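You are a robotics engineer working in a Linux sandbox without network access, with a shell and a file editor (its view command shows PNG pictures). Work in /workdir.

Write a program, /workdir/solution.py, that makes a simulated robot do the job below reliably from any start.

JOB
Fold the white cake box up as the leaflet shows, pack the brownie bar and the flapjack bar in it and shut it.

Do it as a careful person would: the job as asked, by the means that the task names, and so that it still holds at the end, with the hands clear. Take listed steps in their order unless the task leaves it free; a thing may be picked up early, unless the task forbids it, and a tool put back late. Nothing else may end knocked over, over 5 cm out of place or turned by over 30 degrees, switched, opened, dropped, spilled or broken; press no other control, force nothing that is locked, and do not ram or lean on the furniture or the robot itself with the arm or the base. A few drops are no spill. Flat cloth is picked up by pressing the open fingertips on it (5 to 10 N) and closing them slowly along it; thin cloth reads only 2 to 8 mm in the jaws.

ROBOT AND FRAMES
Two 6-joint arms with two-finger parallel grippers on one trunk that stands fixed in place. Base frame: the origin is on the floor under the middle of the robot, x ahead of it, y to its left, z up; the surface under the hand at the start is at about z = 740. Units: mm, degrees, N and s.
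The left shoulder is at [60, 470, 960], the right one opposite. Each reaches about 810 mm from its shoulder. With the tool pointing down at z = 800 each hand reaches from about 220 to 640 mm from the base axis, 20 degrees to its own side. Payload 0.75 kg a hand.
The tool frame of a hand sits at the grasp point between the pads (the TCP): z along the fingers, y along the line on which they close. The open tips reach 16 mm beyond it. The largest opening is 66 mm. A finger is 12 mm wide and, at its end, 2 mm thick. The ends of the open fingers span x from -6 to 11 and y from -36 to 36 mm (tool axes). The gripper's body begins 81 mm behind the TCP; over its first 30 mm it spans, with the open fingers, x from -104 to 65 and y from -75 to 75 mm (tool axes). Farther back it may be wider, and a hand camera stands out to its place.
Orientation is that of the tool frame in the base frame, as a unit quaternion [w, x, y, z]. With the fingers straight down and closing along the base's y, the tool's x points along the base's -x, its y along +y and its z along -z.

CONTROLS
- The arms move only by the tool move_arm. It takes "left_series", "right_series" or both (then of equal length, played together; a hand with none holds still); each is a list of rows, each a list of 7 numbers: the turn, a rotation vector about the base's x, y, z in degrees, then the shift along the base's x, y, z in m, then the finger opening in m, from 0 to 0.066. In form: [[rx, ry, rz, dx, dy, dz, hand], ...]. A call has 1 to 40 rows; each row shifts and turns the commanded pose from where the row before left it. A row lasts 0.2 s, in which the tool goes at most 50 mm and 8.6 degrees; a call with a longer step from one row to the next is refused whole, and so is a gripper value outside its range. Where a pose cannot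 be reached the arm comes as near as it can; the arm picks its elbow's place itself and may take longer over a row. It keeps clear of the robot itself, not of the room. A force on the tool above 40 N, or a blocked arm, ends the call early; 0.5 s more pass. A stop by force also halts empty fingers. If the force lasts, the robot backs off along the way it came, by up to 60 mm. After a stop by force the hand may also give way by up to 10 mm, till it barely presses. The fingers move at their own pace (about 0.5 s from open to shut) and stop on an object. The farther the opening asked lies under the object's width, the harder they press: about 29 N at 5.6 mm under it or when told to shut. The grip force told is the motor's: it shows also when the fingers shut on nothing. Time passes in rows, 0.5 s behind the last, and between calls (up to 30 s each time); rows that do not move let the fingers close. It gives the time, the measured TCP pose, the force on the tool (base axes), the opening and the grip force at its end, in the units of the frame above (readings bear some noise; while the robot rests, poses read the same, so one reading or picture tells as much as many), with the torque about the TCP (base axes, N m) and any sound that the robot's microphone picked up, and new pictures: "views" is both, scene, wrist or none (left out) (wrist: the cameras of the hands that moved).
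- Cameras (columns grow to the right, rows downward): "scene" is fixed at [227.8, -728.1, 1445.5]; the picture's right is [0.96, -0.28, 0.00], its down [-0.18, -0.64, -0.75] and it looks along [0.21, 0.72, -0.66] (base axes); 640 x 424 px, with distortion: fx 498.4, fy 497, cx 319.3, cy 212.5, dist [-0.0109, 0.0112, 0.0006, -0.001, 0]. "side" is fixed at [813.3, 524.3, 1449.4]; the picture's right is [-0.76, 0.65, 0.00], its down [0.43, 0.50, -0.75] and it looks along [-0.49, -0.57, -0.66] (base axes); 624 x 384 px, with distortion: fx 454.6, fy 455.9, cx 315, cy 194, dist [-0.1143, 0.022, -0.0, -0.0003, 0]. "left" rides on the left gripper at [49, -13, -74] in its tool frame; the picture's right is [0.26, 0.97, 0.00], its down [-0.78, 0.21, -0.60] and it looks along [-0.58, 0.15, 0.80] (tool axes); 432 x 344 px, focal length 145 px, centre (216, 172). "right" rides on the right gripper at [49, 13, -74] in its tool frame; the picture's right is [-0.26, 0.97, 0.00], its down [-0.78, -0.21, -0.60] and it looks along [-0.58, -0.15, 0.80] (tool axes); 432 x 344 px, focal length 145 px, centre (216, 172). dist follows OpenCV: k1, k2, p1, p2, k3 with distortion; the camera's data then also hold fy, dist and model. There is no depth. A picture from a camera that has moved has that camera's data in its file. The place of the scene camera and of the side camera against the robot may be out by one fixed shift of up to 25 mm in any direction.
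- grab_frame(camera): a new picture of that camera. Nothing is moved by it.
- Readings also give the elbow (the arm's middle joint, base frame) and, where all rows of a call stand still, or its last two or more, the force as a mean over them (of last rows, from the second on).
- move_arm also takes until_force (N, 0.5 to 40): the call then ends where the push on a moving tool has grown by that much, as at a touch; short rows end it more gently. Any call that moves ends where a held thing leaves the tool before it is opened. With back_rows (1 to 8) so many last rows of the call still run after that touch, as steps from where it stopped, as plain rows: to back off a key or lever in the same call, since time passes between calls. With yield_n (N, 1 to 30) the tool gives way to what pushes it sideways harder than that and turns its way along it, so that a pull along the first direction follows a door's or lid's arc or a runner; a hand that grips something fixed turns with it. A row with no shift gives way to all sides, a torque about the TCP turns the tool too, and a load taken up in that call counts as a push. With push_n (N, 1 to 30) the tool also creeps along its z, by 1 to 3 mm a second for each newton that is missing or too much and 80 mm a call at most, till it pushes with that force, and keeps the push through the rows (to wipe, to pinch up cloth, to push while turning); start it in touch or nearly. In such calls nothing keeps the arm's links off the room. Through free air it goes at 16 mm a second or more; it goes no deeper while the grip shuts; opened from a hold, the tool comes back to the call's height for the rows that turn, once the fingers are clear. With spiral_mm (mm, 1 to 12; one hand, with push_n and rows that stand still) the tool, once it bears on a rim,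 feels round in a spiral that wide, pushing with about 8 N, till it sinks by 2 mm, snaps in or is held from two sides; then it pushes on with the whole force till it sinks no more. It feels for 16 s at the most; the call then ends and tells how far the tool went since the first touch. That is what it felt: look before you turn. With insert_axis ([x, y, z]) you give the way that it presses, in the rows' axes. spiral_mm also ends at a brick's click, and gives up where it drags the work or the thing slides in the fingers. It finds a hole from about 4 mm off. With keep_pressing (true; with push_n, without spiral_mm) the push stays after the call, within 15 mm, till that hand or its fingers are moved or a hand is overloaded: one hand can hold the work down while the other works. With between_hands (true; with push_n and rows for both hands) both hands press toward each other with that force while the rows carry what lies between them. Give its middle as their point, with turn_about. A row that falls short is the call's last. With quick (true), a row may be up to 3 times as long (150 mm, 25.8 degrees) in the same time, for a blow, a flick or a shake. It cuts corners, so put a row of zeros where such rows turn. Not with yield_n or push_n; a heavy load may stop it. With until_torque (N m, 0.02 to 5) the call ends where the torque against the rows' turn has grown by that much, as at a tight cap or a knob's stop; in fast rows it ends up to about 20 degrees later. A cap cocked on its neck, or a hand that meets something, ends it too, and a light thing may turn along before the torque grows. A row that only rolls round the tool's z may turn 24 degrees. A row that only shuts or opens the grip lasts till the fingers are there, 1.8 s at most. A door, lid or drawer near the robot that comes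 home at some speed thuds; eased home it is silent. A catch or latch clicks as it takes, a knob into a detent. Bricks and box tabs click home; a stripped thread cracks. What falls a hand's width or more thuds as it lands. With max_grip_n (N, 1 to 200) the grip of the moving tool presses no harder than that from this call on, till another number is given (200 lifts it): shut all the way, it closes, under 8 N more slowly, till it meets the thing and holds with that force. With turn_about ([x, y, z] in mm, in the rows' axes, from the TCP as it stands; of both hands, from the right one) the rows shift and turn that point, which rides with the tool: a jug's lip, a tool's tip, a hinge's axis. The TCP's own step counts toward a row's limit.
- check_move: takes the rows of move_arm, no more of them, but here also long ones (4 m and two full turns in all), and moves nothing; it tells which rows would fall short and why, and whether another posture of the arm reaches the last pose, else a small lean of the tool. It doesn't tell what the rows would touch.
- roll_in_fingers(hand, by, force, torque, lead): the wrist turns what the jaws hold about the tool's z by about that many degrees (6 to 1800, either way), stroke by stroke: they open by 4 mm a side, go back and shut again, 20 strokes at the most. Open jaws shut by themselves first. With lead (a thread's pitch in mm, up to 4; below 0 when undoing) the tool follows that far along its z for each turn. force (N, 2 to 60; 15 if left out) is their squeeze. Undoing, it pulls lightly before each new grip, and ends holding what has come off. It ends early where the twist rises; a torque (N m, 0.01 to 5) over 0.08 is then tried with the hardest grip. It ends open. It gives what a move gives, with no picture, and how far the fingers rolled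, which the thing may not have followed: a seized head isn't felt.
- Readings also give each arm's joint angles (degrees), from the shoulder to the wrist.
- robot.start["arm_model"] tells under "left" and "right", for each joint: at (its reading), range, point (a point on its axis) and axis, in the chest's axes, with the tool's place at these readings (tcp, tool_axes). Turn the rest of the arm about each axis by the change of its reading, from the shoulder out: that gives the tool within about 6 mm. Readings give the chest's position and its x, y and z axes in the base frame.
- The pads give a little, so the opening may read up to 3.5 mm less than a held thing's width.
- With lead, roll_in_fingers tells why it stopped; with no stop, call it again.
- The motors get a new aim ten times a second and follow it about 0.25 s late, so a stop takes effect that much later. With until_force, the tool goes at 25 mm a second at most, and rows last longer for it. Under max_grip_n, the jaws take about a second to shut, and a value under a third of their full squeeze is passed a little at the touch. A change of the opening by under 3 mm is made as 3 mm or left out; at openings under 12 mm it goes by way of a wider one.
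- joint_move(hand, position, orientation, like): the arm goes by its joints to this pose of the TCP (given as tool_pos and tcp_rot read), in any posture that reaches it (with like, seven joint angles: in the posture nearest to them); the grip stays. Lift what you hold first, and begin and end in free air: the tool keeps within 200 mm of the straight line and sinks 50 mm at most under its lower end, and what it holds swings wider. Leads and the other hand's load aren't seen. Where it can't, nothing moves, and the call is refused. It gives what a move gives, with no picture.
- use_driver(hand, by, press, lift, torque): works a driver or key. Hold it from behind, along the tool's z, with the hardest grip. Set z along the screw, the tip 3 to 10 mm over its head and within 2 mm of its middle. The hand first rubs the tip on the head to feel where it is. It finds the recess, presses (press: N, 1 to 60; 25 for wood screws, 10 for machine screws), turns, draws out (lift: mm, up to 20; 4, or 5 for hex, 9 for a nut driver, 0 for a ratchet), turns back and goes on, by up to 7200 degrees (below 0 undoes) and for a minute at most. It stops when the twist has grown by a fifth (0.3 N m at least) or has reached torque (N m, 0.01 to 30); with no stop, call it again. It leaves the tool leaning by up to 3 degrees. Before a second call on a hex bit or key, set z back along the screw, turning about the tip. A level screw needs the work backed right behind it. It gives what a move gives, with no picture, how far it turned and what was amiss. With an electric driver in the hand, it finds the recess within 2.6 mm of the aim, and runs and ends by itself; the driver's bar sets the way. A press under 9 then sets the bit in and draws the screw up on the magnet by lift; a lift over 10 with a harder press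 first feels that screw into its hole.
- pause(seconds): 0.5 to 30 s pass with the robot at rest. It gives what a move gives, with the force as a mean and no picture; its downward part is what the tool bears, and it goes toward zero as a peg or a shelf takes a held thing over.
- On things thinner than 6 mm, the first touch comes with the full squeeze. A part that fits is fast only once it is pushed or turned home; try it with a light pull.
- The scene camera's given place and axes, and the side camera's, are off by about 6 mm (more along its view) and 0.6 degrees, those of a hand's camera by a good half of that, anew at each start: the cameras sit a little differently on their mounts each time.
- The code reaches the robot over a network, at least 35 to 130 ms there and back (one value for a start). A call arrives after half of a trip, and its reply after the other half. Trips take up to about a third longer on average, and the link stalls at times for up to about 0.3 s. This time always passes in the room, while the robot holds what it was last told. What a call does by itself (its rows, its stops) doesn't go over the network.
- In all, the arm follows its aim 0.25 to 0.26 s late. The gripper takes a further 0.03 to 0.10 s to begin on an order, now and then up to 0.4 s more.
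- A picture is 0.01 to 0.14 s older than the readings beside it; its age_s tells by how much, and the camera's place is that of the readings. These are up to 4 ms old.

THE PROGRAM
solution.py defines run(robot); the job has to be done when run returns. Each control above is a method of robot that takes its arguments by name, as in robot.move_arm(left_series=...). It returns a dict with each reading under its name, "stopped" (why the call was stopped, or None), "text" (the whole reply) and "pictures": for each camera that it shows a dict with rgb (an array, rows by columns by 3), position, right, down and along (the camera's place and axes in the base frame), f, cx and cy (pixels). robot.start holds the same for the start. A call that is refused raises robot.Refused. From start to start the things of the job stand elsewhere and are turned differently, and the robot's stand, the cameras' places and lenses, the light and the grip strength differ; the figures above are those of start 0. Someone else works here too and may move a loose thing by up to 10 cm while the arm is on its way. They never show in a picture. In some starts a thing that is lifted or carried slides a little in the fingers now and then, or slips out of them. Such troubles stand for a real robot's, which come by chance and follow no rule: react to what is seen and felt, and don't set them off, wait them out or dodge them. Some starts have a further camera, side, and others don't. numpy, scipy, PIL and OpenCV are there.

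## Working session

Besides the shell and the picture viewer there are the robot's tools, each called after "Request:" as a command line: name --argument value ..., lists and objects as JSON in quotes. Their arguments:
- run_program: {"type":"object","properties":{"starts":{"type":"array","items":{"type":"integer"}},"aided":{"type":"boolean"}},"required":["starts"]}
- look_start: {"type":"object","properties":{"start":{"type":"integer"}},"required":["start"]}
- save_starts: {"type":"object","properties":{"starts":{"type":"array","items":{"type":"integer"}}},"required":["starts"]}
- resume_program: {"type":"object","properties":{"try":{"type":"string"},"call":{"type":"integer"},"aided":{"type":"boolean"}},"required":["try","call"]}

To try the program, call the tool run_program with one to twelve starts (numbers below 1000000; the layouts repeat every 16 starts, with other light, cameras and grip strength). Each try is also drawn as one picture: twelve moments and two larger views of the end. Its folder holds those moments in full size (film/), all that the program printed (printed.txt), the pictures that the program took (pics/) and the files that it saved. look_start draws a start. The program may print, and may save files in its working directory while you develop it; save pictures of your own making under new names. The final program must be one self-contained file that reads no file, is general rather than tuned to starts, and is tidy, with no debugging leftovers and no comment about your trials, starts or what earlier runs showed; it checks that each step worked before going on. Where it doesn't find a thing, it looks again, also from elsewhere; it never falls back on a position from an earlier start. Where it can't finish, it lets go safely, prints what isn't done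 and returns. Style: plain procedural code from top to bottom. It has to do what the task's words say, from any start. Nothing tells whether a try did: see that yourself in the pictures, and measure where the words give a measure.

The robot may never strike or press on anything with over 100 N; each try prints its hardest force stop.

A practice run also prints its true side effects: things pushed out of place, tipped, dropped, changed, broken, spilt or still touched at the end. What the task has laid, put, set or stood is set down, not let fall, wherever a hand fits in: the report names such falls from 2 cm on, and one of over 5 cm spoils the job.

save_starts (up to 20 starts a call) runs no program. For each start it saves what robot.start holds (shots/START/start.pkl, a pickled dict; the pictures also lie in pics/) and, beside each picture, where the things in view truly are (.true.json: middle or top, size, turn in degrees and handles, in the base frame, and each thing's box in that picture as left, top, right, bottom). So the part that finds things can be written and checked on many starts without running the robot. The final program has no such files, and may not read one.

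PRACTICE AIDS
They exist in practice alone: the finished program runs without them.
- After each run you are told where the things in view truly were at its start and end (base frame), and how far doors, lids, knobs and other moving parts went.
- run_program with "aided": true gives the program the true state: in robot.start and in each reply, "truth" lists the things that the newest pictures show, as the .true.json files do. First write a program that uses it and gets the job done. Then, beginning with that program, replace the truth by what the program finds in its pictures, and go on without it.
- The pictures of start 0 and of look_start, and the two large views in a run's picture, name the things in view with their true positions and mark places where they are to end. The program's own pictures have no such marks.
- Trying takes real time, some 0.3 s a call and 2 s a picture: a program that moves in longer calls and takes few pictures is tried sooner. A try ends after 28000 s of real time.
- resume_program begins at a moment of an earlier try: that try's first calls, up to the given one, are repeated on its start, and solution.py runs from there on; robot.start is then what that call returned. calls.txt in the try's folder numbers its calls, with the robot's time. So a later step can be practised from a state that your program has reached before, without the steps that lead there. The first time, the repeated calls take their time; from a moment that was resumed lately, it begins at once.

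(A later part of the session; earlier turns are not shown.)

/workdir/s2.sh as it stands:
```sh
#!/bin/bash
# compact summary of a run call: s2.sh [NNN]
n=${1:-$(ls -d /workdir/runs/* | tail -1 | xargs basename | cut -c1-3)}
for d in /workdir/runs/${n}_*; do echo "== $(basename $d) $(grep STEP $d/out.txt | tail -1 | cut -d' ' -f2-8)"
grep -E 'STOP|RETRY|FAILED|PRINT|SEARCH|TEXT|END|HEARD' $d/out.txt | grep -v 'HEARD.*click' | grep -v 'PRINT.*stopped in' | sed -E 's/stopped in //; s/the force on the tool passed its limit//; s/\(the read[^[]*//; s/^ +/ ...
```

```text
truly, at the end (base frame, mm): white cake box middle [391.0, 117.0, 741.0], turned -179.0 degrees; brownie bar middle [390.0, 138.0, 752.0], turned 91.0 degrees; white cake box inside top [391.0, 115.0, 743.0], turned -179.0 degrees; flapjack bar middle [389.0, 80.0, 752.0], turned 91.0 degrees; white cake box wall top middle [390.0, 200.0, 794.0], turned to 91.9 degrees (shut 90.0, open 0.0); white cake box right front ear middle [338.0, 199.0, 768.0], turned to 89.6 degrees (shut 90.0, open 0.0); white cake box front wall middle [390.0, 203.0, 768.0], turned to 89.5 degrees (shut 90.0, open 0.0); white cake box lid flap middle [390.0, 192.0, 776.0], turned to 88.5 degrees (shut 90.0, open 0.0); white cake box inner wall middle [390.0, 196.0, 768.0], turned to 87.3 degrees (shut 90.0, open 0.0); white cake box left front ear middle [442.0, 201.0, 767.0], turned to 89.6 degrees (shut 90.0, open 0.0); white cake box lid middle [391.0, 109.0, 796.0], turned to 91.1 degrees (shut 90.0, open 0.0); white cake box right lid wing middle [316.0, 112.0, 776.0], turned to 95.9 degrees (shut 90.0, open 0.0); white cake box right side middle [310.0, 115.0, 768.0], turned to 89.8 degrees (shut 90.0, open 0.0); white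 cake box left lid wing middle [468.0, 114.0, 776.0], turned to 91.2 degrees (shut 90.0, open 0.0); white cake box left side middle [472.0, 118.0, 768.0], turned to 91.4 degrees (shut 90.0, open 0.0); white cake box right back ear middle [340.0, 33.0, 768.0], turned to 91.7 degrees (shut 90.0, open 0.0)
truly, parts that move: white cake box right side turns from 90 (shut) to 0 (open) degrees: -0 at the start, -0 to 151.4 on the way, 89.8 at the end; white cake box front wall turns from 90 (shut) to 0 (open) degrees: -0 at the start, -0.1 to 90.5 on the way, 89.5 at the end; white cake box back wall turns from 90 (shut) to 0 (open) degrees: -0 at the start, -1.7 to 90.6 on the way, 87.7 at the end; white cake box right front ear turns from 90 (shut) to 0 (open) degrees: -0 at the start, -46.6 to 149.5 on the way, 89.6 at the end; white cake box left side turns from 90 (shut) to 0 (open) degrees: -0 at the start, -0 to 158.9 on the way, 91.4 at the end; white cake box wall top turns from 90 (shut) to 0 (open) degrees: -0 at the start, -0 to 97.4 on the way, 91.9 at the end; white cake box right back ear turns from 90 (shut) to 0 (open) degrees: 0 at the start, -46.6 to 156 on the way, 91.7 at the end; white cake box inner wall turns from 90 (shut) to 0 (open) degrees: -0 at the start, -0 to 113.7 on the way, 87.3 at the end

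start 242: the program ran to its end; ended at 1109 s after 590 calls; force stops 0; side effects: none; picture: runs/173_start242/film.png
truly, at the start (base frame, mm): white cake box middle [419.0, -128.0, 741.0], turned -157.0 degrees; brownie bar middle [305.0, 115.0, 749.0], turned -108.0 degrees; white cake box inside top [419.0, -130.0, 743.0], turned -157.0 degrees; flapjack bar middle [523.0, 226.0, 749.0], turned -178.0 degrees; white cake box right side middle [319.0, -171.0, 741.0], turned to -0.0 degrees (shut 90.0, open 0.0); white cake box right front ear middle [275.0, -67.0, 741.0], turned to -0.0 degrees (shut 90.0, open 0.0); white cake box inner wall middle [351.0, 30.0, 741.0], turned to -0.0 degrees (shut 90.0, open 0.0); white cake box front wall middle [374.0, -24.0, 741.0], turned to -0.0 degrees (shut 90.0, open 0.0); white cake box wall top middle [362.0, 3.0, 741.0], turned to -0.0 degrees (shut 90.0, open 0.0); white cake box right back ear middle [364.0, -274.0, 741.0], turned to 0.0 degrees (shut 90.0, open 0.0); white cake box back wall middle [463.0, -232.0, 741.0], turned to -0.0 degrees (shut 90.0, open 0.0); white cake box left front ear middle [474.0, 18.0, 741.0], turned to -0.0 degrees (shut 90.0, open 0.0); white cake box left side middle [518.0, -86.0, 741.0], turned to -0.0 degrees (shut 90.0, open 0.0); white cake box left back ear middle [562.0, -189.0, 741.0], turned to 0.0 degrees (shut 90.0, open 0.0); white cake box right lid wing middle [417.0, -373.0, 741.0], turned to 0.0 degrees (shut 90.0, open 0.0); white cake box lid middle [506.0, -332.0, 741.0], turned to 0.0 degrees (shut 90.0, open 0.0)
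truly, at the end (base frame, mm): white cake box middle [390.0, 111.0, 741.0], turned 180.0 degrees; brownie bar middle [392.0, 132.0, 752.0], turned -90.0 degrees; white cake box inside top [390.0, 109.0, 743.0], turned 180.0 degrees; flapjack bar middle [391.0, 71.0, 752.0], turned -90.0 degrees; white cake box wall top middle [390.0, 194.0, 794.0], turned to 90.9 degrees (shut 90.0, open 0.0); white cake box right front ear middle [338.0, 194.0, 768.0], turned to 89.6 degrees (shut 90.0, open 0.0); white cake box front wall middle [390.0, 198.0, 768.0], turned to 89.5 degrees (shut 90.0, open 0.0); white cake box inner wall middle [390.0, 191.0, 768.0], turned to 89.5 degrees (shut 90.0, open 0.0); white cake box lid flap middle [390.0, 187.0, 770.0], turned to 85.2 degrees (shut 90.0, open 0.0); white cake box left front ear middle [442.0, 194.0, 768.0], turned to 89.6 degrees (shut 90.0, open 0.0); white cake box lid middle [390.0, 104.0, 793.0], turned to 93.2 degrees (shut 90.0, open 0.0); white cake box right side middle [309.0, 111.0, 768.0], turned to 90.4 degrees (shut 90.0, open 0.0); white cake box right lid wing middle [315.0, 107.0, 773.0], turned to 94.3 degrees (shut 90.0, open 0.0); white cake box left lid wing middle [467.0, 107.0, 772.0], turned to 90.1 degrees (shut 90.0, open 0.0); white cake box left side middle [472.0, 111.0, 768.0], turned to 89.7 degrees (shut 90.0, open 0.0); white cake box right back ear middle [338.0, 27.0, 768.0], turned to 89.5 degrees (shut 90.0, open 0.0)
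truly, parts that move: white cake box right side turns from 90 (shut) to 0 (open) degrees: -0 at the start, -0 to 154 on the way, 90.4 at the end; white cake box right front ear turns from 90 (shut) to 0 (open) degrees: -0 at the start, -55.9 to 147.6 on the way, 89.6 at the end; white cake box inner wall turns from 90 (shut) to 0 (open) degrees: -0 at the start, -0 to 131.4 on the way, 89.5 at the end; white cake box front wall turns from 90 (shut) to 0 (open) degrees: -0 at the start, -0.1 to 90.6 on the way, 89.5 at the end; white cake box wall top turns from 90 (shut) to 0 (open) degrees: -0 at the start, -0 to 94.4 on the way, 90.9 at the end; white cake box right back ear turns from 90 (shut) to 0 (open) degrees: 0 at the start, -55.9 to 158.5 on the way, 89.5 at the end; white cake box back wall turns from 90 (shut) to 0 (open) degrees: -0 at the start, -1.5 to 90.6 on the way, 87.7 at the end; white cake box left front ear turns from 90 (shut) to 0 (open) degrees: -0 at the start, -64.9 to 150.7 on the way, 89.6 at the end

start 243: the program ran to its end; ended at 1177 s after 625 calls; force stops 0; side effects: none; picture: runs/173_start243/film.png
truly, at the start (base frame, mm): white cake box middle [361.0, -89.0, 741.0], turned -163.0 degrees; brownie bar middle [331.0, 212.0, 749.0], turned 78.0 degrees; white cake box inside top [361.0, -91.0, 743.0], turned -163.0 degrees; flapjack bar middle [466.0, 150.0, 749.0], turned 61.0 degrees; white cake box inner wall middle [311.0, 76.0, 741.0], turned to -0.0 degrees (shut 90.0, open 0.0); white cake box right side middle [257.0, -120.0, 741.0], turned to -0.0 degrees (shut 90.0, open 0.0); white cake box left front ear middle [432.0, 50.0, 741.0], turned to -0.0 degrees (shut 90.0, open 0.0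); white cake box wall top middle [320.0, 48.0, 741.0], turned to -0.0 degrees (shut 90.0, open 0.0); white cake box back wall middle [393.0, -197.0, 741.0], turned to -0.0 degrees (shut 90.0, open 0.0); white cake box right back ear middle [290.0, -228.0, 741.0], turned to 0.0 degrees (shut 90.0, open 0.0); white cake box front wall middle [328.0, 20.0, 741.0], turned to -0.0 degrees (shut 90.0, open 0.0); white cake box left side middle [464.0, -58.0, 741.0], turned to -0.0 degrees (shut 90.0, open 0.0); white cake box right front ear middle [225.0, -12.0, 741.0], turned to -0.0 degrees (shut 90.0, open 0.0); white cake box left back ear middle [497.0, -166.0, 741.0], turned to 0.0 degrees (shut 90.0, open 0.0); white cake box lid middle [424.0, -301.0, 741.0], turned to 0.0 degrees (shut 90.0, open 0.0); white cake box right lid wing middle [332.0, -332.0, 741.0], turned to 0.0 degrees (shut 90.0, open 0.0)
truly, at the end (base frame, mm): white cake box middle [399.0, 103.0, 741.0], turned 180.0 degrees; brownie bar middle [404.0, 125.0, 752.0], turned 89.0 degrees; white cake box inside top [399.0, 101.0, 743.0], turned 180.0 degrees; flapjack bar middle [397.0, 62.0, 752.0], turned 90.0 degrees; white cake box wall top middle [400.0, 187.0, 794.0], turned to 92.9 degrees (shut 90.0, open 0.0); white cake box right front ear middle [347.0, 187.0, 768.0], turned to 89.6 degrees (shut 90.0, open 0.0); white cake box front wall middle [400.0, 190.0, 768.0], turned to 89.5 degrees (shut 90.0, open 0.0); white cake box inner wall middle [400.0, 183.0, 768.0], turned to 86.6 degrees (shut 90.0, open 0.0); white cake box lid flap middle [400.0, 179.0, 770.0], turned to 86.5 degrees (shut 90.0, open 0.0); white cake box left front ear middle [451.0, 186.0, 767.0], turned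 to 89.6 degrees (shut 90.0, open 0.0); white cake box lid middle [399.0, 96.0, 793.0], turned to 93.1 degrees (shut 90.0, open 0.0); white cake box right side middle [317.0, 104.0, 768.0], turned to 89.9 degrees (shut 90.0, open 0.0); white cake box right lid wing middle [325.0, 100.0, 773.0], turned to 97.3 degrees (shut 90.0, open 0.0); white cake box left lid wing middle [472.0, 99.0, 773.0], turned to 99.8 degrees (shut 90.0, open 0.0); white cake box left side middle [480.0, 102.0, 768.0], turned to 91.4 degrees (shut 90.0, open 0.0); white cake box right back ear middle [346.0, 21.0, 768.0], turned to 91.4 degrees (shut 90.0, open 0.0)
truly, parts that move: white cake box inner wall turns from 90 (shut) to 0 (open) degrees: -0 at the start, -0 to 113 on the way, 86.6 at the end; white cake box right side turns from 90 (shut) to 0 (open) degrees: -0 at the start, -0 to 154.6 on the way, 89.9 at the end; white cake box left front ear turns from 90 (shut) to 0 (open) degrees: -0 at the start, -71.7 to 151.2 on the way, 89.6 at the end; white cake box wall top turns from 90 (shut) to 0 (open) degrees: -0 at the start, -0 to 96.7 on the way, 92.9 at the end; white cake box back wall turns from 90 (shut) to 0 (open) degrees: -0 at the start, -1.7 to 90.6 on the way, 87.8 at the end; white cake box right back ear turns from 90 (shut) to 0 (open) degrees: 0 at the start, -57.7 to 157.9 on the way, 91.4 at the end; white cake box front wall turns from 90 (shut) to 0 (open) degrees: -0 at the start, -0.1 to 90.5 on the way, 89.5 at the end; white cake box left side turns from 90 (shut) to 0 (open) degrees: -0 at the start, -0 to 158.9 on the way, 91.4 at the end

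start 244: the program ran to its end; ended at 1399 s after 840 calls; force stops 3, the hardest at 40 N; side effects: none; picture: runs/173_start244/film.png
truly, at the start (base frame, mm): white cake box middle [449.0, -41.0, 741.0], turned 150.0 degrees; brownie bar middle [270.0, 239.0, 749.0], turned -120.0 degrees; white cake box inside top [449.0, -42.0, 743.0], turned 150.0 degrees; flapjack bar middle [476.0, 199.0, 749.0], turned 111.0 degrees; white cake box right front ear middle [412.0, 111.0, 741.0], turned to -0.0 degrees (shut 90.0, open 0.0); white cake box right back ear middle [300.0, -84.0, 741.0], turned to 0.0 degrees (shut 90.0, open 0.0); white cake box back wall middle [393.0, -139.0, 741.0], turned to -0.0 degrees (shut 90.0, open 0.0); white cake box right side middle [356.0, 13.0, 741.0], turned to -0.0 degrees (shut 90.0, open 0.0); white cake box inner wall middle [535.0, 109.0, 741.0], turned to -0.0 degrees (shut 90.0, open 0.0); white cake box wall top middle [521.0, 84.0, 741.0], turned to -0.0 degrees (shut 90.0, open 0.0); white cake box right lid wing middle [253.0, -187.0, 741.0], turned to 0.0 degrees (shut 90.0, open 0.0); white cake box front wall middle [506.0, 58.0, 741.0], turned to -0.0 degrees (shut 90.0, open 0.0); white cake box lid middle [339.0, -232.0, 741.0], turned to 0.0 degrees (shut 90.0, open 0.0); white cake box left back ear middle [487.0, -192.0, 741.0], turned to 0.0 degrees (shut 90.0, open 0.0); white cake box left side middle [543.0, -94.0, 741.0], turned to -0.0 degrees (shut 90.0, open 0.0); white cake box left lid wing middle [422.0, -284.0, 741.0], turned to 0.0 degrees (shut 90.0, open 0.0)
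truly, at the end (base frame, mm): white cake box middle [394.0, -7.0, 742.0], turned -171.0 degrees; brownie bar middle [446.0, 340.0, 749.0], turned -55.0 degrees; white cake box inside top [394.0, -9.0, 743.0], turned -171.0 degrees; flapjack bar middle [556.0, 354.0, 749.0], turned 121.0 degrees; white cake box lid flap middle [443.0, -328.0, 742.0], turned to 0.0 degrees (shut 90.0, open 0.0); white cake box right lid wing middle [332.0, -244.0, 742.0], turned to 0.0 degrees (shut 90.0, open 0.0); white cake box lid middle [427.0, -226.0, 742.0], turned to -0.0 degrees (shut 90.0, open 0.0); white cake box inner wall middle [368.0, 162.0, 749.0], turned to 13.6 degrees (shut 90.0, open 0.0); white cake box wall top middle [372.0, 134.0, 742.0], turned to 1.4 degrees (shut 90.0, open 0.0); white cake box left lid wing middle [524.0, -214.0, 742.0], turned to 0.0 degrees (shut 90.0, open 0.0); white cake box right back ear middle [355.0, -101.0, 769.0], turned to 83.2 degrees (shut 90.0, open 0.0); white cake box front wall middle [376.0, 105.0, 742.0], turned to 0.1 degrees (shut 90.0, open 0.0); white cake box back wall middle [411.0, -119.0, 742.0], turned to 0.0 degrees (shut 90.0, open 0.0); white cake box left front ear middle [438.0, 84.0, 773.0], turned to 88.6 degrees (shut 90.0, open 0.0); white cake box right front ear middle [329.0, 68.0, 769.0], turned to 87.8 degrees (shut 90.0, open 0.0); white cake box left back ear middle [464.0, -83.0, 773.0], turned to 86.2 degrees (shut 90.0, open 0.0)
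truly, parts that move: white cake box right front ear turns from 90 (shut) to 0 (open) degrees: -0 at the start, -46 to 149.1 on the way, 87.8 at the end; white cake box right back ear turns from 90 (shut) to 0 (open) degrees: 0 at the start, -46 to 157.9 on the way, 83.2 at the end; white cake box back wall turns from 90 (shut) to 0 (open) degrees: -0 at the start, -0.5 to 0.9 on the way, 0 at the end; white cake box right side turns from 90 (shut) to 0 (open) degrees: -0 at the start, -0 to 151.2 on the way, 88.9 at the end; white cake box inner wall turns from 90 (shut) to 0 (open) degrees: -0 at the start, -0 to 35.1 on the way, 13.6 at the end; white cake box wall top turns from 90 (shut) to 0 (open) degrees: -0 at the start, -0 to 14.4 on the way, 1.4 at the end; white cake box right lid wing turns from 90 (shut) to 0 (open) degrees: 0 at the start, 0 to 0.1 on the way, 0 at the end; white cake box front wall turns from 90 (shut) to 0 (open) degrees: -0 at the start, -0.1 to 0.8 on the way, 0.1 at the end

start 245: the program ran to its end; ended at 1149 s after 575 calls; force stops 0; side effects: none; picture: runs/173_start245/film.png
truly, at the start (base frame, mm): white cake box middle [409.0, -111.0, 741.0], turned -175.0 degrees; brownie bar middle [314.0, 228.0, 749.0], turned 164.0 degrees; white cake box inside top [410.0, -112.0, 743.0], turned -175.0 degrees; flapjack bar middle [477.0, 253.0, 749.0], turned 139.0 degrees; white cake box right front ear middle [292.0, -7.0, 741.0], turned to -0.0 degrees (shut 90.0, open 0.0); white cake box inner wall middle [395.0, 61.0, 741.0], turned to -0.0 degrees (shut 90.0, open 0.0); white cake box right side middle [302.0, -120.0, 741.0], turned to -0.0 degrees (shut 90.0, open 0.0); white cake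 box wall top middle [397.0, 32.0, 741.0], turned to -0.0 degrees (shut 90.0, open 0.0); white cake box front wall middle [400.0, 2.0, 741.0], turned to -0.0 degrees (shut 90.0, open 0.0); white cake box right back ear middle [311.0, -232.0, 741.0], turned to 0.0 degrees (shut 90.0, open 0.0); white cake box left front ear middle [508.0, 11.0, 741.0], turned to -0.0 degrees (shut 90.0, open 0.0); white cake box back wall middle [419.0, -223.0, 741.0], turned to -0.0 degrees (shut 90.0, open 0.0); white cake box left side middle [517.0, -101.0, 741.0], turned to -0.0 degrees (shut 90.0, open 0.0); white cake box left back ear middle [527.0, -214.0, 741.0], turned to 0.0 degrees (shut 90.0, open 0.0); white cake box right lid wing middle [331.0, -343.0, 741.0], turned to 0.0 degrees (shut 90.0, open 0.0)
truly, at the end (base frame, mm): white cake box middle [391.0, 105.0, 741.0], turned 178.0 degrees; brownie bar middle [391.0, 126.0, 752.0], turned 88.0 degrees; white cake box wall top middle [393.0, 189.0, 795.0], turned to 89.7 degrees (shut 90.0, open 0.0); white cake box front wall middle [393.0, 192.0, 768.0], turned to 89.5 degrees (shut 90.0, open 0.0); white cake box lid flap middle [393.0, 180.0, 774.0], turned to 87.9 degrees (shut 90.0, open 0.0); white cake box inner wall middle [393.0, 185.0, 768.0], turned to 89.5 degrees (shut 90.0, open 0.0); white cake box left front ear middle [445.0, 187.0, 767.0], turned to 89.6 degrees (shut 90.0, open 0.0); white cake box lid middle [391.0, 98.0, 795.0], turned to 91.8 degrees (shut 90.0, open 0.0); white cake box right lid wing middle [316.0, 104.0, 775.0], turned to 95.2 degrees (shut 90.0, open 0.0); white cake box right side middle [309.0, 107.0, 768.0], turned to 89.8 degrees (shut 90.0, open 0.0); white cake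 box left lid wing middle [466.0, 100.0, 775.0], turned to 96.5 degrees (shut 90.0, open 0.0); white cake box left side middle [472.0, 103.0, 768.0], turned to 91.4 degrees (shut 90.0, open 0.0); white cake box right back ear middle [337.0, 24.0, 768.0], turned to 91.9 degrees (shut 90.0, open 0.0); white cake box back wall middle [389.0, 17.0, 768.0], turned to 87.8 degrees (shut 90.0, open 0.0); white cake box left back ear middle [440.0, 22.0, 767.0], turned to 92.9 degrees (shut 90.0, open 0.0)
truly, parts that move: white cake box right front ear turns from 90 (shut) to 0 (open) degrees: -0 at the start, -70.1 to 147 on the way, 89.6 at the end; white cake box inner wall turns from 90 (shut) to 0 (open) degrees: -0 at the start, -0 to 128.3 on the way, 89.5 at the end; white cake box right side turns from 90 (shut) to 0 (open) degrees: -0 at the start, -0 to 158.5 on the way, 89.8 at the end; white cake box wall top turns from 90 (shut) to 0 (open) degrees: -0 at the start, -0 to 95 on the way, 89.7 at the end; white cake box front wall turns from 90 (shut) to 0 (open) degrees: -0 at the start, -0.1 to 90.6 on the way, 89.5 at the end; white cake box right back ear turns from 90 (shut) to 0 (open) degrees: 0 at the start, -70.4 to 157 on the way, 91.9 at the end; white cake box left front ear turns from 90 (shut) to 0 (open) degrees: -0 at the start, -72.7 to 148.9 on the way, 89.6 at the end; white cake box back wall turns from 90 (shut) to 0 (open) degrees: -0 at the start, -1.7 to 90.6 on the way, 87.8 at the end

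start 246: the program ran to its end; ended at 1464 s after 765 calls; force stops 3, the hardest at 43 N; side effects: none; picture: runs/173_start246/film.png
truly, at the start (base frame, mm): white cake box middle [420.0, -283.0, 741.0], turned 141.0 degrees; brownie bar middle [363.0, 2.0, 749.0], turned -87.0 degrees; white cake box inside top [419.0, -285.0, 743.0], turned 141.0 degrees; flapjack bar middle [526.0, -28.0, 749.0], turned 71.0 degrees; leaflet middle [505.0, -550.0, 873.0], turned -132.0 degrees; white cake box back wall middle [349.0, -372.0, 741.0], turned to -0.0 degrees (shut 90.0, open 0.0); white cake box left back ear middle [434.0, -439.0, 741.0], turned to 0.0 degrees (shut 90.0, open 0.0); white cake box left side middle [504.0, -351.0, 741.0], turned to -0.0 degrees (shut 90.0, open 0.0); white cake box right front ear middle [406.0, -128.0, 741.0], turned to -0.0 degrees (shut 90.0, open 0.0); white cake box right back ear middle [265.0, -304.0, 741.0], turned to 0.0 degrees (shut 90.0, open 0.0); white cake box lid middle [281.0, -456.0, 741.0], turned to 0.0 degrees (shut 90.0, open 0.0); white cake box left lid wing middle [355.0, -520.0, 741.0], turned to 0.0 degrees (shut 90.0, open 0.0); white cake box right side middle [335.0, -216.0, 741.0], turned to -0.0 degrees (shut 90.0, open 0.0); white cake box front wall middle [491.0, -195.0, 741.0], turned to -0.0 degrees (shut 90.0, open 0.0); white cake box left front ear middle [574.0, -263.0, 741.0], turned to -0.0 degrees (shut 90.0, open 0.0); white cake box right lid wing middle [203.0, -398.0, 741.0], turned to 0.0 degrees (shut 90.0, open 0.0)
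truly, at the end (base frame, mm): white cake box middle [400.0, 87.0, 741.0], turned 179.0 degrees; brownie bar middle [400.0, 108.0, 752.0], turned -92.0 degrees; white cake box inside top [400.0, 86.0, 743.0], turned 179.0 degrees; flapjack bar middle [404.0, 45.0, 752.0], turned 90.0 degrees; white cake box wall top middle [401.0, 171.0, 794.0], turned to 92.2 degrees (shut 90.0, open 0.0); white cake box right front ear middle [349.0, 171.0, 768.0], turned to 89.6 degrees (shut 90.0, open 0.0); white cake box front wall middle [401.0, 174.0, 768.0], turned to 89.5 degrees (shut 90.0, open 0.0); white cake box inner wall middle [401.0, 167.0, 768.0], turned to 87.0 degrees (shut 90.0, open 0.0); white cake box lid flap middle [401.0, 163.0, 773.0], turned to 87.6 degrees (shut 90.0, open 0.0); white cake box left front ear middle [454.0, 170.0, 768.0], turned to 89.6 degrees (shut 90.0, open 0.0); leaflet middle [505.0, -550.0, 873.0], turned -132.0 degrees; white cake box lid middle [400.0, 80.0, 795.0], turned to 92.1 degrees (shut 90.0, open 0.0); white cake box right lid wing middle [325.0, 85.0, 774.0], turned to 95.6 degrees (shut 90.0, open 0.0); white cake box right side middle [319.0, 88.0, 768.0], turned to 90.1 degrees (shut 90.0, open 0.0); white cake box left lid wing middle [475.0, 83.0, 774.0], turned to 96.7 degrees (shut 90.0, open 0.0); white cake box left side middle [482.0, 86.0, 768.0], turned to 89.8 degrees (shut 90.0, open 0.0)
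truly, parts that move: white cake box back wall turns from 90 (shut) to 0 (open) degrees: -0 at the start, -1.7 to 90.6 on the way, 87.8 at the end; white cake box left back ear turns from 90 (shut) to 0 (open) degrees: 0 at the start, -67.5 to 159.5 on the way, 91.7 at the end; white cake box left side turns from 90 (shut) to 0 (open) degrees: -0 at the start, -0 to 157.7 on the way, 89.8 at the end; white cake box right front ear turns from 90 (shut) to 0 (open) degrees: -0 at the start, -66.7 to 147 on the way, 89.6 at the end; white cake box right back ear turns from 90 (shut) to 0 (open) degrees: 0 at the start, -66.7 to 157.8 on the way, 91.5 at the end; white cake box lid turns from 90 (shut) to 0 (open) degrees: 0 at the start, -0.8 to 92.1 on the way, 92.1 at the end; white cake box left lid wing turns from 90 (shut) to 0 (open) degrees: 0 at the start, 0 to 162.8 on the way, 96.7 at the end; white cake box right side turns from 90 (shut) to 0 (open) degrees: -0 at the start, -0 to 157.3 on the way, 90.1 at the end

start 247: the program ran to its end; ended at 1154 s after 603 calls; force stops 0; side effects: none; picture: runs/173_start247/film.png
truly, at the start (base frame, mm): white cake box middle [342.0, -123.0, 741.0], turned -152.0 degrees; brownie bar middle [281.0, 207.0, 749.0], turned -78.0 degrees; white cake box inside top [343.0, -125.0, 743.0], turned -152.0 degrees; flapjack bar middle [452.0, 204.0, 749.0], turned 167.0 degrees; white cake box left front ear middle [386.0, 27.0, 741.0], turned to -0.0 degrees (shut 90.0, open 0.0); white cake box right side middle [246.0, -173.0, 741.0], turned to -0.0 degrees (shut 90.0, open 0.0); white cake box front wall middle [289.0, -23.0, 741.0], turned to -0.0 degrees (shut 90.0, open 0.0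); white cake box left side middle [438.0, -73.0, 741.0], turned to -0.0 degrees (shut 90.0, open 0.0); white cake box back wall middle [394.0, -223.0, 741.0], turned to -0.0 degrees (shut 90.0, open 0.0); white cake box inner wall middle [262.0, 30.0, 741.0], turned to -0.0 degrees (shut 90.0, open 0.0); white cake box wall top middle [276.0, 4.0, 741.0], turned to -0.0 degrees (shut 90.0, open 0.0); white cake box right front ear middle [194.0, -73.0, 741.0], turned to -0.0 degrees (shut 90.0, open 0.0); white cake box right back ear middle [298.0, -273.0, 741.0], turned to 0.0 degrees (shut 90.0, open 0.0); white cake box left back ear middle [490.0, -173.0, 741.0], turned to 0.0 degrees (shut 90.0, open 0.0); white cake box lid middle [444.0, -319.0, 741.0], turned to 0.0 degrees (shut 90.0, open 0.0); white cake box right lid wing middle [359.0, -367.0, 741.0], turned to 0.0 degrees (shut 90.0, open 0.0)
truly, at the end (base frame, mm): white cake box middle [390.0, 116.0, 741.0], turned 179.0 degrees; brownie bar middle [392.0, 139.0, 752.0], turned -91.0 degrees; white cake box inside top [390.0, 114.0, 743.0], turned 179.0 degrees; flapjack bar middle [388.0, 76.0, 752.0], turned 89.0 degrees; white cake box wall top middle [392.0, 199.0, 794.0], turned to 91.4 degrees (shut 90.0, open 0.0); white cake box right front ear middle [339.0, 200.0, 768.0], turned to 89.6 degrees (shut 90.0, open 0.0); white cake box front wall middle [392.0, 202.0, 768.0], turned to 89.5 degrees (shut 90.0, open 0.0); white cake box inner wall middle [391.0, 195.0, 768.0], turned to 87.8 degrees (shut 90.0, open 0.0); white cake box lid flap middle [391.0, 191.0, 771.0], turned to 87.2 degrees (shut 90.0, open 0.0); white cake box left front ear middle [443.0, 198.0, 768.0], turned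 to 89.6 degrees (shut 90.0, open 0.0); white cake box lid middle [390.0, 109.0, 794.0], turned to 92.6 degrees (shut 90.0, open 0.0); white cake box right lid wing middle [315.0, 114.0, 773.0], turned to 97.0 degrees (shut 90.0, open 0.0); white cake box right side middle [308.0, 117.0, 768.0], turned to 89.7 degrees (shut 90.0, open 0.0); white cake box left lid wing middle [465.0, 110.0, 773.0], turned to 96.0 degrees (shut 90.0, open 0.0); white cake box left side middle [471.0, 114.0, 768.0], turned to 90.9 degrees (shut 90.0, open 0.0); white cake box right back ear middle [336.0, 35.0, 768.0], turned to 92.3 degrees (shut 90.0, open 0.0)
truly, parts that move: white cake box left front ear turns from 90 (shut) to 0 (open) degrees: -0 at the start, -66.8 to 148.8 on the way, 89.6 at the end; white cake box right side turns from 90 (shut) to 0 (open) degrees: -0 at the start, -0 to 154.1 on the way, 89.7 at the end; white cake box front wall turns from 90 (shut) to 0 (open) degrees: -0 at the start, -0.1 to 90.5 on the way, 89.5 at the end; white cake box left side turns from 90 (shut) to 0 (open) degrees: -0 at the start, -0 to 157.4 on the way, 90.9 at the end; white cake box back wall turns from 90 (shut) to 0 (open) degrees: -0 at the start, -1.3 to 90.6 on the way, 87.9 at the end; white cake box inner wall turns from 90 (shut) to 0 (open) degrees: -0 at the start, -0 to 110.9 on the way, 87.8 at the end; white cake box wall top turns from 90 (shut) to 0 (open) degrees: -0 at the start, -0 to 94.8 on the way, 91.4 at the end; white cake box right front ear turns from 90 (shut) to 0 (open) degrees: -0 at the start, -56.2 to 147.6 on the way, 89.6 at the end
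```

```bash
cd /workdir && ./s2.sh | grep -v -E "held thing left|bring_blank"
```

```text
== 173_start236 29 shut ok call 628 t=1234 cpu=2
RETRY lift_flap RW 1
END RS=90 LS=90 RFE=90 LFE=90 RBE=93 LBE=93 FW=90 WT=90 IW=89 BW=41 LID=92 RW=96 LW=96 LF=88 [-2. 22. 12.] [ -2. -39.  12.]
== 173_start237 29 shut ok call 597 t=1130 cpu=2
END RS=90 LS=91 RFE=90 LFE=90 RBE=91 LBE=92 FW=90 WT=91 IW=88 BW=88 LID=92 RW=95 LW=97 LF=87 [ 2. 22. 12.] [  2. -41.  12.]
== 173_start238 29 shut ok call 615 t=1180 cpu=2
RETRY pack flapjack -40 1
END RS=90 LS=90 RFE=90 LFE=90 RBE=93 LBE=91 FW=90 WT=93 IW=86 BW=41 LID=92 RW=94 LW=94 LF=88 [-2. 20. 12.] [ -1. -41.  12.]
== 173_start239 29 shut ok call 581 t=1125 cpu=2
END RS=91 LS=91 RFE=90 LFE=90 RBE=92 LBE=92 FW=90 WT=93 IW=87 BW=88 LID=92 RW=96 LW=96 LF=88 [ 0. 20. 12.] [ -2. -41.  12.]
== 173_start240 29 shut ok call 608 t=1154 cpu=2
RETRY lift_flap RW 1
END RS=90 LS=91 RFE=90 LFE=90 RBE=90 LBE=94 FW=90 WT=91 IW=88 BW=41 LID=92 RW=95 LW=97 LF=87 [-0. 21. 12.] [ -3. -41.  12.]
== 173_start241 29 shut ok call 610 t=1193 cpu=2
RETRY lift_flap RW 1
END RS=90 LS=91 RFE=90 LFE=90 RBE=92 LBE=93 FW=90 WT=92 IW=87 BW=41 LID=91 RW=96 LW=91 LF=88 [-1. 21. 12.] [ -3. -37.  12.]
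== 173_start242 29 shut ok call 590 t=1108 cpu=2
RETRY fold_flap LW 1
END RS=90 LS=90 RFE=90 LFE=90 RBE=90 LBE=93 FW=90 WT=91 IW=90 BW=42 LID=93 RW=94 LW=90 LF=85 [ 2. 21. 12.] [  1. -40.  12.]
== 173_start243 29 shut ok call 625 t=1176 cpu=2
END RS=90 LS=91 RFE=90 LFE=90 RBE=91 LBE=94 FW=90 WT=93 IW=87 BW=42 LID=93 RW=97 LW=100 LF=86 [ 5. 22. 12.] [ -2. -41.  12.]
== 173_start244 17 roll_front FAILED call 832 t=1385 cpu=26
RETRY lift_flap RS 1
PRINT Cut short in logged: the inner wall doesn't lie against the front wall
STOP 331 back_off:1560 row 7 (left hand):  at 40 N [ 11. -11.   1.] [3. 3. 1.]
SEARCH [394.4 -18.   -2.5] -> [382.4 -14.    2.3]
RETRY roll_front 1
PRINT Cut short in logged: the inner wall doesn't lie against the front wall
SEARCH [385.6 -15.    2.3] -> [385.6 -11.    2.3]
RETRY roll_front 2
PRINT Cut short in logged: the inner wall doesn't lie against the front wall
STOP 414 back_off:1560 row 6 (left hand):  at 40 N [  9. -10.   1.] [ 3.  2. -0.]
SEARCH [385.7 -14.5   2.3] -> [385.7 -10.5   4.7]
RETRY roll_front 3
PRINT Cut short in logged: the inner wall doesn't lie against the front wall
SEARCH [379.3  -9.3   6.2] -> [379.3  -9.3   6.2]
RETRY roll_front 4
PRINT Cut short in logged: the inner wall doesn't lie against the front wall
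SEARCH [389.2  -5.5   5.9] -> [389.2  -5.5   5.9]
RETRY roll_front 5
PRINT Cut short in logged: the inner wall doesn't lie against the front wall
SEARCH [390.7  -3.8   5.7] -> [390.7   0.2   5.7]
RETRY roll_front 6
PRINT Cut short in logged: the inner wall doesn't lie against the front wall
SEARCH [391.6  -2.6   5.6] -> [391.6   1.4   5.6]
RETRY roll_front 7
PRINT Cut short in logged: the inner wall doesn't lie against the front wall
STOP 647 back_off:1560 row 6 (left hand):  at 40 N [ 9. -9.  1.] [1. 2. 1.]
SEARCH [387.1 -13.4   5.6] -> [383.1  -9.4   9.2]
RETRY roll_front 8
PRINT Cut short in logged: the inner wall doesn't lie against the front wall
SEARCH [389.7  -6.9   9.2] -> [393.7  -2.9   8. ]
RETRY roll_front 9
PRINT Cut short in logged: the inner wall doesn't lie against the front wall
SEARCH [389.4  -6.2   9. ] -> [389.4  -2.2   9. ]
RETRY roll_front 10
PRINT Cut short in logged: the inner wall doesn't lie against the front wall
SEARCH [389.3  -5.8   9. ] -> [393.3  -5.8   7.8]
RETRY roll_front 11
PRINT Cut short in logged: the inner wall doesn't lie against the front wall
SEARCH [389.4  -4.6   8.9] -> [393.4  -4.6   7.7]
STEP 17 roll_front FAILED call 832 t=1385 cpu=26 peak 28 l roll_front:1304>pinch_wall:1236 | 
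END RS=89 LS=79 RFE=88 LFE=89 RBE=83 LBE=86 FW=0 WT=1 IW=14 BW=0 LID=-0 RW=0 LW=0 LF=0 [106. 335.   9.] [216. 331.   9.]
== 173_start245 29 shut ok call 575 t=1147 cpu=2
END RS=90 LS=91 RFE=90 LFE=90 RBE=92 LBE=93 FW=90 WT=90 IW=90 BW=88 LID=92 RW=95 LW=96 LF=88 [-1. 21. 12.] [  1. -38.  12.]
== 173_start246 29 shut ok call 765 t=1462 cpu=2
SEARCH [ 406.5 -143.2  -32. ] -> [ 402.5 -139.2  -29.6]
SEARCH [ 405.7 -137.1  -30.2] -> [ 401.7 -129.1  -27.8]
SEARCH [ 404.6 -127.6  -27.7] -> [ 404.6 -119.6  -25.3]
RETRY lift_flap RW 1
END RS=90 LS=90 RFE=90 LFE=90 RBE=89 LBE=94 FW=90 WT=92 IW=87 BW=41 LID=92 RW=96 LW=97 LF=88 [-0. 21. 12.] [  5. -42.  12.]
== 173_start247 29 shut ok call 603 t=1153 cpu=2
END RS=90 LS=91 RFE=90 LFE=90 RBE=92 LBE=94 FW=90 WT=91 IW=88 BW=42 LID=93 RW=97 LW=96 LF=87 [ 2. 23. 12.] [ -1. -40.  12.]
```

```bash
cd /workdir && sed -n '/^STEP 13/,/RETRY roll_front 3/p' runs/173_start244/out.txt | cut -c1-170; echo; grep -h -E "located.* FW [-0-9]+/" runs/163_*/out.txt runs/173_*/out.txt | grep -v " WT [-0-9]*/" | sed -E 's/.*FW ([-0-9]+\/[-0-9]+).*/\1/' | tr '\n' ' '; echo; grep -E "STOP|PRINT|RETRY" runs/173_start246/out.txt | cut -c1-200; grep -B3 -A4 "RETRY fold_flap LW" runs/173_start242/out.txt | cut -c1-150;  grep -B7 -A7 "RETRY pack" runs/173_start238/out.txt | cut -c1-150
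```

```text
STEP 13 fold_ear -1 1 ok call 283 t=584 cpu=1 peak 24 r fold_ear:1183>travel:355 | RFE=88
  #287 located [394.6 -18.   -2.5] dbox [ 3.4 -3.  -0.5] bare 0.000 | 
  LIFT IW True [1 w4 g7][-3 w1 g8] 
STEP 14 lift_flap IW ok call 296 t=606 cpu=0 peak 29 l lift_flap:1096 | IW=7
  #300 located [394.  -18.8  -2.4] dbox [ 4.  -2.2 -0.6] bare 0.003 | 
  LIFT IW True [1 w0 g8][-4 w-1 g8] 
STEP 15 lift_flap IW ok call 309 t=624 cpu=0 peak 29 l lift_flap:1096 | IW=14
  #312 located [394.4 -18.   -2.5] dbox [ 3.6 -3.  -0.5] bare 0.029 FW 31/-0 | 
STEP 16 raise_front ok call 313 t=624 cpu=0 peak 0 l lift_flap:1096 | 
  #327 grip pinch_wall:1235 1.90 32.20
  PRINT Cut short in logged: the inner wall doesn't lie against the front wall
  #330 grip back_off:1559 1.90 33.20
  STOP 331 back_off:1560 stopped in row 7 (left hand): the force on the tool passed its limit at 40 N (the readings are  [ 11. -11.   1.] [3. 3. 1.]
  PRINT Backing off: stopped in row 7 (left hand): the force on the tool passed its limit at 40 N (the readings are from after the 
  #340 grip back_off:1559 0.00 23.00
  SEARCH [394.4 -18.   -2.5] -> [382.4 -14.    2.3]
  RETRY roll_front 1
  #348 located [385.3 -15.    2.4] dbox [ 3.7 -3.  -0.4] bare 0.000 FW 5/0 WT 1/1 IW 1/14 | LFE=86 LBE=86
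  #352 located [385.6 -15.    2.3] dbox [ 3.4 -3.  -0.3] bare 0.000 | LS=77
  #371 grip pinch_wall:1235 2.10 19.00
  PRINT Cut short in logged: the inner wall doesn't lie against the front wall
  #378 grip back_off:1559 0.00 26.00
  SEARCH [385.6 -15.    2.3] -> [385.6 -11.    2.3]
  RETRY roll_front 2
  #386 located [385.5 -14.6   2.4] dbox [ 4.5 -3.4 -0.4] bare 0.000 FW 6/0 WT 1/1 IW 1/14 | LFE=89
  #390 located [385.7 -14.5   2.3] dbox [ 4.3 -3.5 -0.3] bare 0.000 | 
  #410 grip pinch_wall:1235 1.90 32.40
  PRINT Cut short in logged: the inner wall doesn't lie against the front wall
  #413 grip back_off:1559 1.90 33.20
  STOP 414 back_off:1560 stopped in row 6 (left hand): the force on the tool passed its limit at 40 N (the readings are  [  9. -10.   1.] [ 3.  2. -0.]
  PRINT Backing off: stopped in row 6 (left hand): the force on the tool passed its limit at 40 N (the readings are from after the 
  #423 grip back_off:1559 0.00 23.20
  SEARCH [385.7 -14.5   2.3] -> [385.7 -10.5   4.7]
  RETRY roll_front 3

-0/-0 45/45 1/-0 47/45 0/-0 41/44 0/-0 48/45 0/-0 46/45 -0/-0 46/45 0/0 49/44 -1/-0 46/45 0/-0 48/45 -0/-0 49/45 -0/-0 48/45 -1/-0 47/46 1/0 48/42 2/-0 45/42 -0/-0 49/44 -0/-0 49/45 -0/-0 49/45 -0/-0 45/45 1/-0 46/44 -1/-0 46/46 31/-0 1/-0 47/44 -0/-0 42/45 0/-0 49/44 
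  RETRY bring_blank 1
  STOP 91 bring_blank:1028>slide:1011 stopped in row 5 (right hand): the force on the tool passed its limit at 40 N (the readings are [-16.  14.   4.] [ 8.  4. -0.]
  PRINT Cut short in logged: stopped in row 5 (right hand): the force on the tool passed its limit at 40 N (the readings are from after the
  RETRY bring_blank 2
  STOP 117 bring_blank:1028>slide:1011 stopped in row 6 (right hand): the force on the tool passed its limit at 42 N (the readings are [-14.  13.   4.] [11.  6. -0.]
  PRINT Cut short in logged: stopped in row 6 (right hand): the force on the tool passed its limit at 42 N (the readings are from after the
  RETRY bring_blank 3
  STOP 143 bring_blank:1028>slide:1011 stopped in row 6 (right hand): the force on the tool passed its limit at 43 N (the readings are [-12.  12.   6.] [ 7.  5. -1.]
  PRINT Cut short in logged: stopped in row 6 (right hand): the force on the tool passed its limit at 43 N (the readings are from after the
  RETRY bring_blank 4
  RETRY bring_blank 5
  RETRY bring_blank 6
  STOP 455 roll_front:1301>brush:291 stopped in row 2 (left hand): the held thing left the tool; the commanded pose is now the measu [-4.  3. -0.] [ 4.  4. -1.]
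  RETRY lift_flap RW 1
STEP 23 fold_flap RW ok call 458 t=864 cpu=1 peak 22 l fold_flap:1155>fold_over:1134>dwell:303 | 
  #461 located [397.  110.4  -0.1] dbox [-7.   2.6  1.1] bare 0.008 LW 13/16 | 
  #471 located [396.8 111.1  -0.4] dbox [-5.8  1.9  0.4] bare 0.010 LW 92/90 | LW=90
  RETRY fold_flap LW 1
  #474 located [396.5 111.1  -0.2] dbox [-5.5  1.9  0.2] bare 0.010 LW 92/90 | 
STEP 24 fold_flap LW ok call 475 t=888 cpu=1 peak 24 r fold_flap:1155>fold_over:1129 | 
  #478 located [396.6 109.   -0.3] dbox [-5.6  4.   0.3] bare 0.003 LF 12/20 | 
  #488 located [397.4 108.5  -0.5] dbox [-6.4  4.5  0.5] bare 0.003 LF 72/67 | LF=67
STEP 27 pack brownie 22 ok call 546 t=1050 cpu=1 peak 17 l pack:1470>overlook:852>travel:355 | BW=41
  #550 located [395.4 102.4  -1.2] dbox [0.6 3.6 0.2] bare 0.000 | 
  #550 bar flapjack 0.39 [566. 317.  90.] true [565.0, 320.0, 749.0] 90.00 0
  #551 bar flapjack 0.68 [566. 317.  90.] true [565.0, 320.0, 749.0] 90.00 0
  plan ('left', array([566., 317.,  90.]), array([394.5,  62.4,  88.8]), (0, 0))
  #554 bar flapjack 0.42 [569. 397.  91.] true [567.0, 401.0, 749.0] 92.00 0
  #555 bar flapjack 0.00 [345.4 102.4 -10. ] true [567.0, 401.0, 749.0] 92.00 0
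  RETRY pack flapjack -40 1
  #559 located [395.3 102.4  -1.2] dbox [0.7 3.6 0.2] bare 0.002 | 
  #559 bar flapjack 0.38 [569. 397.  90.] true [567.0, 401.0, 749.0] 92.00 0
  #560 bar flapjack 0.67 [569. 398.  91.] true [567.0, 401.0, 749.0] 92.00 0
  plan ('left', array([569., 398.,  91.]), array([394.5,  62.4,  88.8]), (0, 0))
  #563 bar flapjack 0.70 [570. 397.  91.] true [567.0, 401.0, 749.0] 92.00 0
  #567 grip carry_bar:927 44.90 3.70
  #573 bar flapjack 0.61 [394.3  62.4  89. ] true [395.0, 65.0, 752.0] 90.00 0
```

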